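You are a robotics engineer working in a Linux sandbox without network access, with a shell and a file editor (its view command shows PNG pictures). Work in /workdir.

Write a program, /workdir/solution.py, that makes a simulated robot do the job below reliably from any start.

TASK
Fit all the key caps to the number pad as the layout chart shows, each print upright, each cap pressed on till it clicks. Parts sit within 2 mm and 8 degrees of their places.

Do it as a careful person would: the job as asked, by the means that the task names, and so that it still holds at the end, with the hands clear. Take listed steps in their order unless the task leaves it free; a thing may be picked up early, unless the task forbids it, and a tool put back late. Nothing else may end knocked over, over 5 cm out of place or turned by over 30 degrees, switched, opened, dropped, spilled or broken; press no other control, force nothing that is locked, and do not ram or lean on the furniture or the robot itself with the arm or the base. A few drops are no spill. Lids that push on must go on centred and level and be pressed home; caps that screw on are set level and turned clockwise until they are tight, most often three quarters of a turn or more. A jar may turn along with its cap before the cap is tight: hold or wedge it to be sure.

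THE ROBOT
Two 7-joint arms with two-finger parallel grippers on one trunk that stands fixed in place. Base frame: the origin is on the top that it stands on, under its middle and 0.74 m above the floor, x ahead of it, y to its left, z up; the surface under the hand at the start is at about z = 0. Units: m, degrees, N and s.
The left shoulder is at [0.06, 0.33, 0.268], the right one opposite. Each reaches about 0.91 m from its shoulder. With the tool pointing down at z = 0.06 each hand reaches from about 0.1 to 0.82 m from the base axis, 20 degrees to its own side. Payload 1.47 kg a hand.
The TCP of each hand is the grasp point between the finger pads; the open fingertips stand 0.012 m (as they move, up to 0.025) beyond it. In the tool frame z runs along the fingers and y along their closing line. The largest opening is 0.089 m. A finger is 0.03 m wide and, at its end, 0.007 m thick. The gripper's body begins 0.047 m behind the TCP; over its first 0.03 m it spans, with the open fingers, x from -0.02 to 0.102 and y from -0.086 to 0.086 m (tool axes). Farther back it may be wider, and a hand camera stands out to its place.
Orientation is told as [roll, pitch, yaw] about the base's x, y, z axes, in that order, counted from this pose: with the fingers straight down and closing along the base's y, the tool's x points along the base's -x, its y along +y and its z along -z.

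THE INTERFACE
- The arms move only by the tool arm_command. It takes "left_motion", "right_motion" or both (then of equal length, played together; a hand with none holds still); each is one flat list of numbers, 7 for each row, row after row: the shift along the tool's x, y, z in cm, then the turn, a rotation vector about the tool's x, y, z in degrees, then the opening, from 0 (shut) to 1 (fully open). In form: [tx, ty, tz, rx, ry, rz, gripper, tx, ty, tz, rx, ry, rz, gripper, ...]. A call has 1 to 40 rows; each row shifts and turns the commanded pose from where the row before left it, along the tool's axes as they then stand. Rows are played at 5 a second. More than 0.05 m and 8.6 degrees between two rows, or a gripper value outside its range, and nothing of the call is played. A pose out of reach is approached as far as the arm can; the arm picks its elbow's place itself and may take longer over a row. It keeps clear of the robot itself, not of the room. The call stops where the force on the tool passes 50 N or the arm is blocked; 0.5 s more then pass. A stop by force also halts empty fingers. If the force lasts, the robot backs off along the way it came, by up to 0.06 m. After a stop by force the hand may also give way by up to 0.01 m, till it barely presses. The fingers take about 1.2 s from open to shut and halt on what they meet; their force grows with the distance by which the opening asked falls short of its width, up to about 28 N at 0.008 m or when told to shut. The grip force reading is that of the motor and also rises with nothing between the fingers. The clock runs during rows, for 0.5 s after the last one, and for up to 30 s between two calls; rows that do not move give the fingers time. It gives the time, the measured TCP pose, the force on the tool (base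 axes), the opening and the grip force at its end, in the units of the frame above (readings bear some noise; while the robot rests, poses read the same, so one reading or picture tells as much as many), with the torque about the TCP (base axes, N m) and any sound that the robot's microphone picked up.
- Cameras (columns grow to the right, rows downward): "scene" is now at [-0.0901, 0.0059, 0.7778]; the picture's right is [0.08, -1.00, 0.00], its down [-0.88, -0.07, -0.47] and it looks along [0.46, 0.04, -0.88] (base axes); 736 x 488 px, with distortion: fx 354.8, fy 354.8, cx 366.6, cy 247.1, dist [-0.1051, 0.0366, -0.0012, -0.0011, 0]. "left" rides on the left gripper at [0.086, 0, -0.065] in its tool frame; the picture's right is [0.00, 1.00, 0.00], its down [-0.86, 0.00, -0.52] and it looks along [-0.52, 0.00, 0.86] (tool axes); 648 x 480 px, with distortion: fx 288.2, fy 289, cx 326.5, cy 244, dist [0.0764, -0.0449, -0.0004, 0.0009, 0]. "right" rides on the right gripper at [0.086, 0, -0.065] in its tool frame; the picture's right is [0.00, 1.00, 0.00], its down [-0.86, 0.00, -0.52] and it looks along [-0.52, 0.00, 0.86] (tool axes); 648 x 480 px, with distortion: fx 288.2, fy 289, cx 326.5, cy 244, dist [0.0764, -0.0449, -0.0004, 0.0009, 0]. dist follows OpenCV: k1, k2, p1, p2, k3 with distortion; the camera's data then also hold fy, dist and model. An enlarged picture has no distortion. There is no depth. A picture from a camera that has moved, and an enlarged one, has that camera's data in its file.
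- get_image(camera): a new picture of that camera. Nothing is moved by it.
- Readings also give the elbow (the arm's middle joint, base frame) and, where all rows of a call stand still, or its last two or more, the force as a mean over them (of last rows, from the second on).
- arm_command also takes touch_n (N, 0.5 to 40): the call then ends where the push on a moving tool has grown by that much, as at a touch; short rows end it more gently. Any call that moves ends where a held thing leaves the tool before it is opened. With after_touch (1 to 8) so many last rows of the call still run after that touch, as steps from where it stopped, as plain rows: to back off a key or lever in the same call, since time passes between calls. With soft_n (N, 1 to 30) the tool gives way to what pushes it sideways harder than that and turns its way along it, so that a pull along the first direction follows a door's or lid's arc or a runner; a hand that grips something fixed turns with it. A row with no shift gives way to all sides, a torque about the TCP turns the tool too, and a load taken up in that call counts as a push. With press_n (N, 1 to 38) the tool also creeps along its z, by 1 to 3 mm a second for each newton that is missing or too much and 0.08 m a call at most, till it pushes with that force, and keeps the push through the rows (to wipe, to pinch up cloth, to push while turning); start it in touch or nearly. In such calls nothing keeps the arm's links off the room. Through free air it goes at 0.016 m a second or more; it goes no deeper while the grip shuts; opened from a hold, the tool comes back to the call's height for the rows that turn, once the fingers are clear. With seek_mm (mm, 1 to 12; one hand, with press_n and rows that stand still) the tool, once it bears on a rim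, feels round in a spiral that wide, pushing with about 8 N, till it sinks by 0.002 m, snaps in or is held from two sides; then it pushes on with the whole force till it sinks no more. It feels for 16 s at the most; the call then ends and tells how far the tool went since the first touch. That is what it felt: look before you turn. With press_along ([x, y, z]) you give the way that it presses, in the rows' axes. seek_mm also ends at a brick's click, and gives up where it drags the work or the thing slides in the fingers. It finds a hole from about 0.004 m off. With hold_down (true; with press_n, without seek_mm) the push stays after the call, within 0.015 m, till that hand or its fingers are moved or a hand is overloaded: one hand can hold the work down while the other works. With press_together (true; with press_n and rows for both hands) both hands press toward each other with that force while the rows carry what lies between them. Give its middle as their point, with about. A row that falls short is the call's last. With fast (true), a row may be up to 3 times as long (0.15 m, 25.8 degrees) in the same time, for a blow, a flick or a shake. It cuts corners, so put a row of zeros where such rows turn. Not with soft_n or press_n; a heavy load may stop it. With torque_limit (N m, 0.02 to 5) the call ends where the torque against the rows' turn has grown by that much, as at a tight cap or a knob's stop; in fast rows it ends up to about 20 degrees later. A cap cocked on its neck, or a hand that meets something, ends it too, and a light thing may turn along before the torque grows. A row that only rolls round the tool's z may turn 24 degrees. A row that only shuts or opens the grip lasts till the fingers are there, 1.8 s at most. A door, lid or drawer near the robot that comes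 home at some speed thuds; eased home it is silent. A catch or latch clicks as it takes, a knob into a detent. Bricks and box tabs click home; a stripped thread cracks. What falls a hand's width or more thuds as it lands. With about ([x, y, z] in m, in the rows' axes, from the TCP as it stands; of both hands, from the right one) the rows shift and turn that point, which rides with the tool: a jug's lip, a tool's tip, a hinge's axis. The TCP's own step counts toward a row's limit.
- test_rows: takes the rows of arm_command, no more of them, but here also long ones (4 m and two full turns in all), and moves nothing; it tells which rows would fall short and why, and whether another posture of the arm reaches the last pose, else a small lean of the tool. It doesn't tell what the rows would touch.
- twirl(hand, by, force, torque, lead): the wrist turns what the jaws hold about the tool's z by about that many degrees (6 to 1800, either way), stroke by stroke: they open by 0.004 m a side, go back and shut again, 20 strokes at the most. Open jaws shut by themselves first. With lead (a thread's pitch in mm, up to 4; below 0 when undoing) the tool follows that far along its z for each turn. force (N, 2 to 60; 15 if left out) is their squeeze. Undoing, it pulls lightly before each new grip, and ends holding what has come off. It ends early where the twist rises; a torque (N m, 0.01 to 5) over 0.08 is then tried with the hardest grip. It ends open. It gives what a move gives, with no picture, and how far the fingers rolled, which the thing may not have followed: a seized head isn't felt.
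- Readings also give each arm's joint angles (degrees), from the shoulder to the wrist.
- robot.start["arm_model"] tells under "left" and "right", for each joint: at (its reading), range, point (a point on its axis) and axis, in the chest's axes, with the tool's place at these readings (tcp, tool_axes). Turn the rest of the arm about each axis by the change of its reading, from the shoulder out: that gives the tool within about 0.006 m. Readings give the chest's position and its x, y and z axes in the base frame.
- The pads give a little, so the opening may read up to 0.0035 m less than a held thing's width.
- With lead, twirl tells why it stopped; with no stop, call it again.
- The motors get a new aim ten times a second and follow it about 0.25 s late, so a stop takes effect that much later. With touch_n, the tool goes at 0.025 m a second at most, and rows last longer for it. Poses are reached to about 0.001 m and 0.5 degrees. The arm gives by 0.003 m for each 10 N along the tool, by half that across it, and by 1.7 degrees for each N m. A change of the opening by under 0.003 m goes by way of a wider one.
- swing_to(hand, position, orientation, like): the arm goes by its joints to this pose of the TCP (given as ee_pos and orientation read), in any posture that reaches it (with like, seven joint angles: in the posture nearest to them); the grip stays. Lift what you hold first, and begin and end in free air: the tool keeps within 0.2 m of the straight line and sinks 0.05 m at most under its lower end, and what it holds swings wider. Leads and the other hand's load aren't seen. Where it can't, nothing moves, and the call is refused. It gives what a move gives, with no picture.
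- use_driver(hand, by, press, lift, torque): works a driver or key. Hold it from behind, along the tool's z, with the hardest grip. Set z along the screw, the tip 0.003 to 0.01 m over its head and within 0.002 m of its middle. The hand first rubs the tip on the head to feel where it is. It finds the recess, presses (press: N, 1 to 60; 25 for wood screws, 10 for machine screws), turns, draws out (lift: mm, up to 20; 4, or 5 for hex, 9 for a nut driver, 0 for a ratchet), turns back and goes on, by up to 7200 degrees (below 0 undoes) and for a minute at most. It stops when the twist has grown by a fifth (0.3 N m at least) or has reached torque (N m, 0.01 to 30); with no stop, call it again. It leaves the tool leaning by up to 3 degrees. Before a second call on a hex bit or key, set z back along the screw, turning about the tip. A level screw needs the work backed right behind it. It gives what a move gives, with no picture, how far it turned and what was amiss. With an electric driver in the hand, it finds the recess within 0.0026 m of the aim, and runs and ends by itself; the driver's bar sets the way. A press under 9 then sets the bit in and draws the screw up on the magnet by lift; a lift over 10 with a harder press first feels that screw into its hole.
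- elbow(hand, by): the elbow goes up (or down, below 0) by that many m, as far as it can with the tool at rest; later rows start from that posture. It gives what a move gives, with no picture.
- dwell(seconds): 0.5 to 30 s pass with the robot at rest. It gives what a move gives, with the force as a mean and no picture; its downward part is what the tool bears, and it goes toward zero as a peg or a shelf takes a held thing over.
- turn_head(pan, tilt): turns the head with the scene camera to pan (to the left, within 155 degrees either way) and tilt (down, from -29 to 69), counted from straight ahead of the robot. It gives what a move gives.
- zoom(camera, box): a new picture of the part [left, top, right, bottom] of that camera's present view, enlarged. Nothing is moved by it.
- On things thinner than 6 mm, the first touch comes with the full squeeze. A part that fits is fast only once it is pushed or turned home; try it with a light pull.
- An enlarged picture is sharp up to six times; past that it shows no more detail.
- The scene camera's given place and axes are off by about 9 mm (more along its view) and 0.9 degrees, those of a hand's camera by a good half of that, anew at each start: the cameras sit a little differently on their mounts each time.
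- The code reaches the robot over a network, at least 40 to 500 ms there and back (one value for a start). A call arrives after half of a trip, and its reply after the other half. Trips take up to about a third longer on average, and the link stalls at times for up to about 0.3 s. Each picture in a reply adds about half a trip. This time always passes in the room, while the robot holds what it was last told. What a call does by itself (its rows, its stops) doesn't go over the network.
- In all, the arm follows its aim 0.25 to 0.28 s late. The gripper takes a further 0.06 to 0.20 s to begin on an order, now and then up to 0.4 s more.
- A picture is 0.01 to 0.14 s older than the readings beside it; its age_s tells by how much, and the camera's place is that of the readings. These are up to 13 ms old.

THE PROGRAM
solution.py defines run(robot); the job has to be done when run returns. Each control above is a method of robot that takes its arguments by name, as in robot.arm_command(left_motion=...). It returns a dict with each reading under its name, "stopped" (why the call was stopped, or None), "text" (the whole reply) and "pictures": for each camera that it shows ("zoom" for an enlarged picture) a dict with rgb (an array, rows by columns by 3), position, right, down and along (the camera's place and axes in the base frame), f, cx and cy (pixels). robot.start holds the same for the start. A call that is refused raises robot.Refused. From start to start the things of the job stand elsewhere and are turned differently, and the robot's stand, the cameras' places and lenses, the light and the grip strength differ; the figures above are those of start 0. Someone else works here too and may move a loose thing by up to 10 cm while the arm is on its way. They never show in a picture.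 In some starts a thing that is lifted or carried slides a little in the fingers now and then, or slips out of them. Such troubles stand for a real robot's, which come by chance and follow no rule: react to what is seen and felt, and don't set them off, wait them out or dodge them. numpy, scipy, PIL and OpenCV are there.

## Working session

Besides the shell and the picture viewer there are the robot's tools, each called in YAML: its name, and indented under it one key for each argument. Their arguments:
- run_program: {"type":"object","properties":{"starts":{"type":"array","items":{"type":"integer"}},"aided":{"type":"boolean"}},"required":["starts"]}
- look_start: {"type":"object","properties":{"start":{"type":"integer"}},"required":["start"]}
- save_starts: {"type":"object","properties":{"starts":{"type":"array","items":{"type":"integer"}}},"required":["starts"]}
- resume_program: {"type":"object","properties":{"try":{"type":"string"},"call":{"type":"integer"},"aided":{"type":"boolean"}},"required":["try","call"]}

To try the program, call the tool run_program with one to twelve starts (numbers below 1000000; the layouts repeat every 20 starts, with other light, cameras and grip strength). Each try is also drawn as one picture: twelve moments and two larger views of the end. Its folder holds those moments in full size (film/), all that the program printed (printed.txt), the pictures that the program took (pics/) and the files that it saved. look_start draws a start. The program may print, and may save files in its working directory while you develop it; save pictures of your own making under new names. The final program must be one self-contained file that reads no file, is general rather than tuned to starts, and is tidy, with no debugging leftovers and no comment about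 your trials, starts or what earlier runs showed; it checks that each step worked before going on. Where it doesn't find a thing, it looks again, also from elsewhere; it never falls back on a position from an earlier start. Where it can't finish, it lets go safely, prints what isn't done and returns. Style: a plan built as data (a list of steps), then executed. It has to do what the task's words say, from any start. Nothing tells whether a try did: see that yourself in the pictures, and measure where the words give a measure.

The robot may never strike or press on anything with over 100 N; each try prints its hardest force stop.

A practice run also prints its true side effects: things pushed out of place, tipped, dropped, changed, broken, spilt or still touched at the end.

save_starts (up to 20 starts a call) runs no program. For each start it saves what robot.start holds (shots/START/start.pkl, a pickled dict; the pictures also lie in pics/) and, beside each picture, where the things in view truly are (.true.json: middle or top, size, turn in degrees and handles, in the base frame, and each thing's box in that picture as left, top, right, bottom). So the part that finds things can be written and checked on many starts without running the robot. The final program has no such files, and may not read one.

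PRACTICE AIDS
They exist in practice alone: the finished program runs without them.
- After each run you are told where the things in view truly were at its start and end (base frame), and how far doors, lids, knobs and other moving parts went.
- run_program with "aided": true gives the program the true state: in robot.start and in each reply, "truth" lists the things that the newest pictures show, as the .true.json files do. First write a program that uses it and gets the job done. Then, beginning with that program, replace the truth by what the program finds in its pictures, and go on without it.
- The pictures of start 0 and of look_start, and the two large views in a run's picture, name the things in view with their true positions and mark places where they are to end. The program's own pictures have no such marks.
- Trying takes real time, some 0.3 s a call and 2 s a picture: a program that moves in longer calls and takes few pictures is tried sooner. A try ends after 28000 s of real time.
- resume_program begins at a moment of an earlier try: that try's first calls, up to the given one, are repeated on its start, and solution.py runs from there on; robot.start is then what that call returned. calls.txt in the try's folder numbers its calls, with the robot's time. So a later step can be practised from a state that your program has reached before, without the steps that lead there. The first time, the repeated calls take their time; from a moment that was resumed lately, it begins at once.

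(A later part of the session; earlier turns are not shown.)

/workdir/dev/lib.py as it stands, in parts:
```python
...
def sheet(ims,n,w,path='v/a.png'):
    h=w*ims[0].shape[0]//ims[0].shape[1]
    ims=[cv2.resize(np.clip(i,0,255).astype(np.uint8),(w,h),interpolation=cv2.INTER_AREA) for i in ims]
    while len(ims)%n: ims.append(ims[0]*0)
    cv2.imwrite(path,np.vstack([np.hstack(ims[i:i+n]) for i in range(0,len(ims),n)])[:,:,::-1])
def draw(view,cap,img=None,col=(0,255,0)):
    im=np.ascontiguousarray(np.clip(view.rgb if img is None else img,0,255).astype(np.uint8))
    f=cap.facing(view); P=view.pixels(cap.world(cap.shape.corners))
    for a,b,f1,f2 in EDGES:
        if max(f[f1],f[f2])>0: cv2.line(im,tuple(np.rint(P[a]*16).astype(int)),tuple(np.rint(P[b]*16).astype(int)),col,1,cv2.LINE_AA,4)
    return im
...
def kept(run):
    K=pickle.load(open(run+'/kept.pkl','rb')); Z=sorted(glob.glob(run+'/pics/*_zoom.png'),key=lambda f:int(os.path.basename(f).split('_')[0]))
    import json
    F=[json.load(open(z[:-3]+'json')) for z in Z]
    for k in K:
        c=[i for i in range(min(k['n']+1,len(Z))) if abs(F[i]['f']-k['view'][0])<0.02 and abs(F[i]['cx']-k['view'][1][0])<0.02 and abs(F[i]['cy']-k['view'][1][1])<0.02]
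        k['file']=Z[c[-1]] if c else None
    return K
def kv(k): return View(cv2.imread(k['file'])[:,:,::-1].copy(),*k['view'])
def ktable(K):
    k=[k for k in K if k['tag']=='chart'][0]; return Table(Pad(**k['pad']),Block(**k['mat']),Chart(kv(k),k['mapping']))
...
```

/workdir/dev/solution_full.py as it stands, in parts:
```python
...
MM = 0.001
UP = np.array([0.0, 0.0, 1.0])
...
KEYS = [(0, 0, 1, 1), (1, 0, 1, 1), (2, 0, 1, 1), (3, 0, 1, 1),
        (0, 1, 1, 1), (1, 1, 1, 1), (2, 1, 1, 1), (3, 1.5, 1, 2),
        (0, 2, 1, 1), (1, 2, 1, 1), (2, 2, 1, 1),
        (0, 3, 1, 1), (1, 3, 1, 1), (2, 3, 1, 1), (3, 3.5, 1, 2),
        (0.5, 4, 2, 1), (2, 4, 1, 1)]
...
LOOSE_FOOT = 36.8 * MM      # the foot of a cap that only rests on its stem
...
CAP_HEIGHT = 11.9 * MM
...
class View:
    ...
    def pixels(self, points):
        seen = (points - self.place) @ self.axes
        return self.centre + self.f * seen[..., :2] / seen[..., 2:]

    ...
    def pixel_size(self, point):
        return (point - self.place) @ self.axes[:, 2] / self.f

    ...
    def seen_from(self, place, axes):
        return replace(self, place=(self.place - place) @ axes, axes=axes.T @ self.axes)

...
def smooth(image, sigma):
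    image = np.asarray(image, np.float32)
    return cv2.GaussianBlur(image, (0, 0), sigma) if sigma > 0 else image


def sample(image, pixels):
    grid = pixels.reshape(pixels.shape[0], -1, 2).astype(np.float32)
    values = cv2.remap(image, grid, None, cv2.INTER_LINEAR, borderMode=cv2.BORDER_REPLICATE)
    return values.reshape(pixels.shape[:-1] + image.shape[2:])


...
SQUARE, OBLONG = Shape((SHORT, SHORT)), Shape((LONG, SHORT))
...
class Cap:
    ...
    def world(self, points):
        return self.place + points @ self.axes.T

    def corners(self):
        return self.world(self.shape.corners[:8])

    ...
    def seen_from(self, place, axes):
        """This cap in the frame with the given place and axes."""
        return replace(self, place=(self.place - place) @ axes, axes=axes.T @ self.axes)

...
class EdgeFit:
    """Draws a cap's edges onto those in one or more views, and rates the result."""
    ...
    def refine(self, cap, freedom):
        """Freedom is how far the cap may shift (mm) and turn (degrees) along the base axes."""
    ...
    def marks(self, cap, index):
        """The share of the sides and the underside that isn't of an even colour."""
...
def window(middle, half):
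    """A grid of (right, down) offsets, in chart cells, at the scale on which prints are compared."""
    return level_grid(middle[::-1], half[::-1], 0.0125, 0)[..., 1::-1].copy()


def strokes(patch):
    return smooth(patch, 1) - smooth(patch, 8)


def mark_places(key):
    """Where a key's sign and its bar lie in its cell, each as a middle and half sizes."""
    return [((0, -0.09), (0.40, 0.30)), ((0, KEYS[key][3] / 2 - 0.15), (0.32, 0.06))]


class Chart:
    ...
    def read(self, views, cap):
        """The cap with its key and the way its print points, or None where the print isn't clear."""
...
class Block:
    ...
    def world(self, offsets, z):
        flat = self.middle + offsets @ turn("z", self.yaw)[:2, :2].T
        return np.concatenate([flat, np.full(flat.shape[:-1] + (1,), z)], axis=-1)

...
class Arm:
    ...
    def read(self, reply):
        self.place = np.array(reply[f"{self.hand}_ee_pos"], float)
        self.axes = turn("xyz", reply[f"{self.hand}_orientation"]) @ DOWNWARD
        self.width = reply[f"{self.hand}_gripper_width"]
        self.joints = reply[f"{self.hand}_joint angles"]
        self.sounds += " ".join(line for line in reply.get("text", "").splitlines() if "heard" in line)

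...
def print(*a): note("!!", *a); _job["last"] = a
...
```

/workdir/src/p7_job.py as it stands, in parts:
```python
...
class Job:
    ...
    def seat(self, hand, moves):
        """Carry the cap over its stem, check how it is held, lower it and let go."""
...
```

resume_program:
  try: "012_start0"
  call: 204

```text
start 0: the program ran to its end; ended at 383 s after 39 calls; force stops 0; side effects: none; picture: runs/014_start0/film.png
truly, at the start (base frame, m): key cap middle [0.31, 0.343, 0.006], turned -60.0 degrees; key cap middle [0.452, 0.304, 0.02], turned -134.0 degrees; key cap middle [0.351, -0.198, 0.02], turned -80.0 degrees; key cap middle [0.485, 0.055, 0.02], turned 170.0 degrees; key cap middle [0.216, -0.202, 0.02], turned 74.0 degrees; key cap middle [0.286, 0.184, 0.02], turned -43.0 degrees; key cap middle [0.224, 0.034, 0.02], turned 55.0 degrees; key cap middle [0.204, -0.017, 0.02], turned 121.0 degrees; key cap middle [0.295, 0.071, 0.02], turned 104.0 degrees; key cap middle [0.343, 0.239, 0.02], turned -81.0 degrees; key cap middle [0.477, -0.041, 0.02], turned -62.0 degrees; key cap middle [0.461, 0.202, 0.02], turned -111.0 degrees; key cap middle [0.399, 0.102, 0.02], turned -80.0 degrees; key cap middle [0.257, -0.145, 0.02], turned -46.0 degrees; key cap middle [0.265, -0.318, 0.02], turned -67.0 degrees; key cap middle [0.163, -0.093, 0.008], turned 96.0 degrees
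truly, at the end (base frame, m): key cap middle [0.31, 0.343, 0.006], turned -60.0 degrees; key cap middle [0.452, 0.304, 0.02], turned -134.0 degrees; key cap middle [0.351, -0.198, 0.02], turned -80.0 degrees; key cap middle [0.383, -0.029, 0.042], turned -88.0 degrees; key cap middle [0.216, -0.202, 0.02], turned 74.0 degrees; key cap middle [0.364, 0.009, 0.042], turned -91.0 degrees; key cap middle [0.364, -0.01, 0.042], turned -90.0 degrees; key cap middle [0.204, -0.017, 0.02], turned 121.0 degrees; key cap middle [0.345, 0.028, 0.043], turned -90.0 degrees; key cap middle [0.343, 0.239, 0.02], turned -81.0 degrees; key cap middle [0.477, -0.041, 0.02], turned -62.0 degrees; key cap middle [0.461, 0.202, 0.02], turned -111.0 degrees; key cap middle [0.326, 0.009, 0.042], turned -89.0 degrees; key cap middle [0.257, -0.145, 0.02], turned -46.0 degrees; key cap middle [0.265, -0.318, 0.02], turned -67.0 degrees; key cap middle [0.163, -0.093, 0.008], turned 96.0 degrees
/workdir/runs/014_start0 True []
75.2/0.6 75.2/-0.5 75.3/-0.3 74.1/-0.6 74.4/0.1 74.3/0.4 74.3/0.4 74.1/0.0 73.6/0.3 73.6/2.1 73.6/1.5 73.6/2.7 73.6/3.0 73.5/4.8 73.5/5.1 73.5/4.6 73.4/6.4 73.4/6.5 73.4/7.1 73.2/6.8 73.0/8.5 73.2/7.2 72.4/8.0S 72.1/10.0 72.1/7.9 72.1/8.1
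72.1/6.3 72.1/6.4 72.3/2.5 72.3/3.4 72.6/0.5 73.8/-0.4 74.8/-0.4 75.7/0.4
```

```bash
cd /workdir && sed -n 272,281p src/p7_job.py; cat dev/build.py; cat > dev/t_h.py <<'E'
exec(open('dev/lib.py').read())
K=kept('runs/012_start0'); T=ktable(K); self=T.chart
for P in [k for k in K if k['tag']=='seat']:
    v=kv(P); key=P['key']; seat=T.pad.cap(key,LOOSE_FOOT)
    cap=EdgeFit([v], seat.place, 3 * MM, [T.pad.cap(k) for k in P['fitted']]).refine(seat, (3, 3, 0.3, 3, 3, 5)); up=cap.print_up
    grey = smooth(v.rgb.mean(2), 0.1 * MM / v.pixel_size(cap.place))
    out=[]
    for (middle, half), mark in zip(mark_places(key), self.marks[key]):
        offsets = window(middle, np.add(half, (0.15, 0.25)))
        points = self.CELL_ON_CAP * offsets @ np.array([np.cross(up, UP), -up]) + UP * CAP_HEIGHT / 2
        patch = sample(grey, v.pixels(cap.world(points)))
        m=cv2.matchTemplate(strokes(patch), mark, cv2.TM_CCOEFF_NORMED); i,j=np.unravel_index(m.argmax(),m.shape)
        out.append("%.2f %+.2f %+.2f"%(m.max(), (j-(m.shape[1]-1)/2)*0.0125, (i-(m.shape[0]-1)/2)*0.0125))
    print(key,out)
E
python dev/t_h.py
```

```text
        yaws = heading(seen.axes[:, 0]) + np.array([0, 180, 90, 270]) if seen.shape is OBLONG else sorted(
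            heading(flat) + np.arange(0, 360, 90), key=lambda yaw: self.swing(arm, *arm.aim, seen.place, tool_axes(yaw)))
        if seen.shape is OBLONG:
            yaws = sorted(yaws[:2], key=lambda yaw: self.swing(arm, *arm.aim, seen.place, tool_axes(yaw))) + list(yaws[2:])
        view = self.close_look(arm, seen.place, np.roll(yaws, -again))
        if view is None:
            print(f"The {hand} hand can't look at {seen.place[:2].round(3)}.")
            return []
        keep("look", view, seen=seen.place, fitted=sorted(self.fitted))  #DEV
        on_pad = self.table.on_pad(seen.place)
import sys,glob
final=len(sys.argv)>1
t=''.join(open(f).read() for f in sorted(glob.glob('/workdir/src/p*.py')))
if final: t=''.join(l for l in t.splitlines(True) if '#DEV' not in l)
else: t+=open('/workdir/src/dev_tail.py').read()
open('/workdir/solution.py','w').write(t); compile(t,'s','exec'); print(len(t.splitlines()),'lines')
8 ['0.98 +0.03 -0.01', '0.95 +0.03 -0.04']
12 ['0.98 -0.03 +0.01', '0.96 -0.03 -0.01']
6 ['0.98 +0.03 -0.01', '0.93 +0.03 -0.05']
3 ['0.98 -0.03 +0.00', '0.91 -0.03 -0.04']
16 ['0.90 -0.03 +0.03', '0.95 -0.03 -0.01']
5 ['0.99 +0.00 -0.03', '0.91 +0.00 -0.06']
11 ['0.99 -0.03 +0.00', '0.94 -0.03 -0.04']
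9 ['0.98 -0.06 +0.00', '0.91 -0.06 -0.03']
1 ['0.98 -0.01 +0.01', '0.86 -0.03 +0.00']
10 ['0.98 +0.04 -0.05', '0.95 +0.03 -0.09']
7 ['0.97 -0.08 -0.20', '0.91 -0.08 -0.01']
13 ['0.98 +0.03 -0.01', '0.92 +0.01 -0.05']
2 ['0.97 +0.03 -0.03', '0.93 +0.01 -0.05']
4 ['0.98 -0.03 -0.05', '0.92 -0.03 -0.09']
14 ['0.87 +0.00 -0.10', '0.92 +0.00 +0.15']
15 ['0.98 -0.01 +0.01', '0.94 -0.01 -0.03']
0 ['0.81 -0.03 -0.01', '0.91 -0.03 -0.05']
```

```bash
cd /workdir && cat > dev/t_h.py <<'E'
exec(open('dev/lib.py').read())
K=kept('runs/012_start0'); T=ktable(K)
H=[k for k in K if k['tag']=='held']
ims=[]
for k in [H[0],H[9],H[-2]]:
    v=kv(k).seen_from(k['place'],k['axes']); shape=SQUARE if KEYS[k['key']][2]==KEYS[k['key']][3] else OBLONG
    c=Cap(shape,*k['held']); print(v.pixels(c.corners()).max(0), v.rgb.shape, v.f)
    ims.append(draw(v,c))
sheet(ims,3,520)
E
python dev/t_h.py
```

```text
[430.71 483.18] (481, 648, 3) 1334.0
[422.16 483.9 ] (481, 648, 3) 1371.5
[417.44 484.63] (481, 648, 3) 1261.2
```

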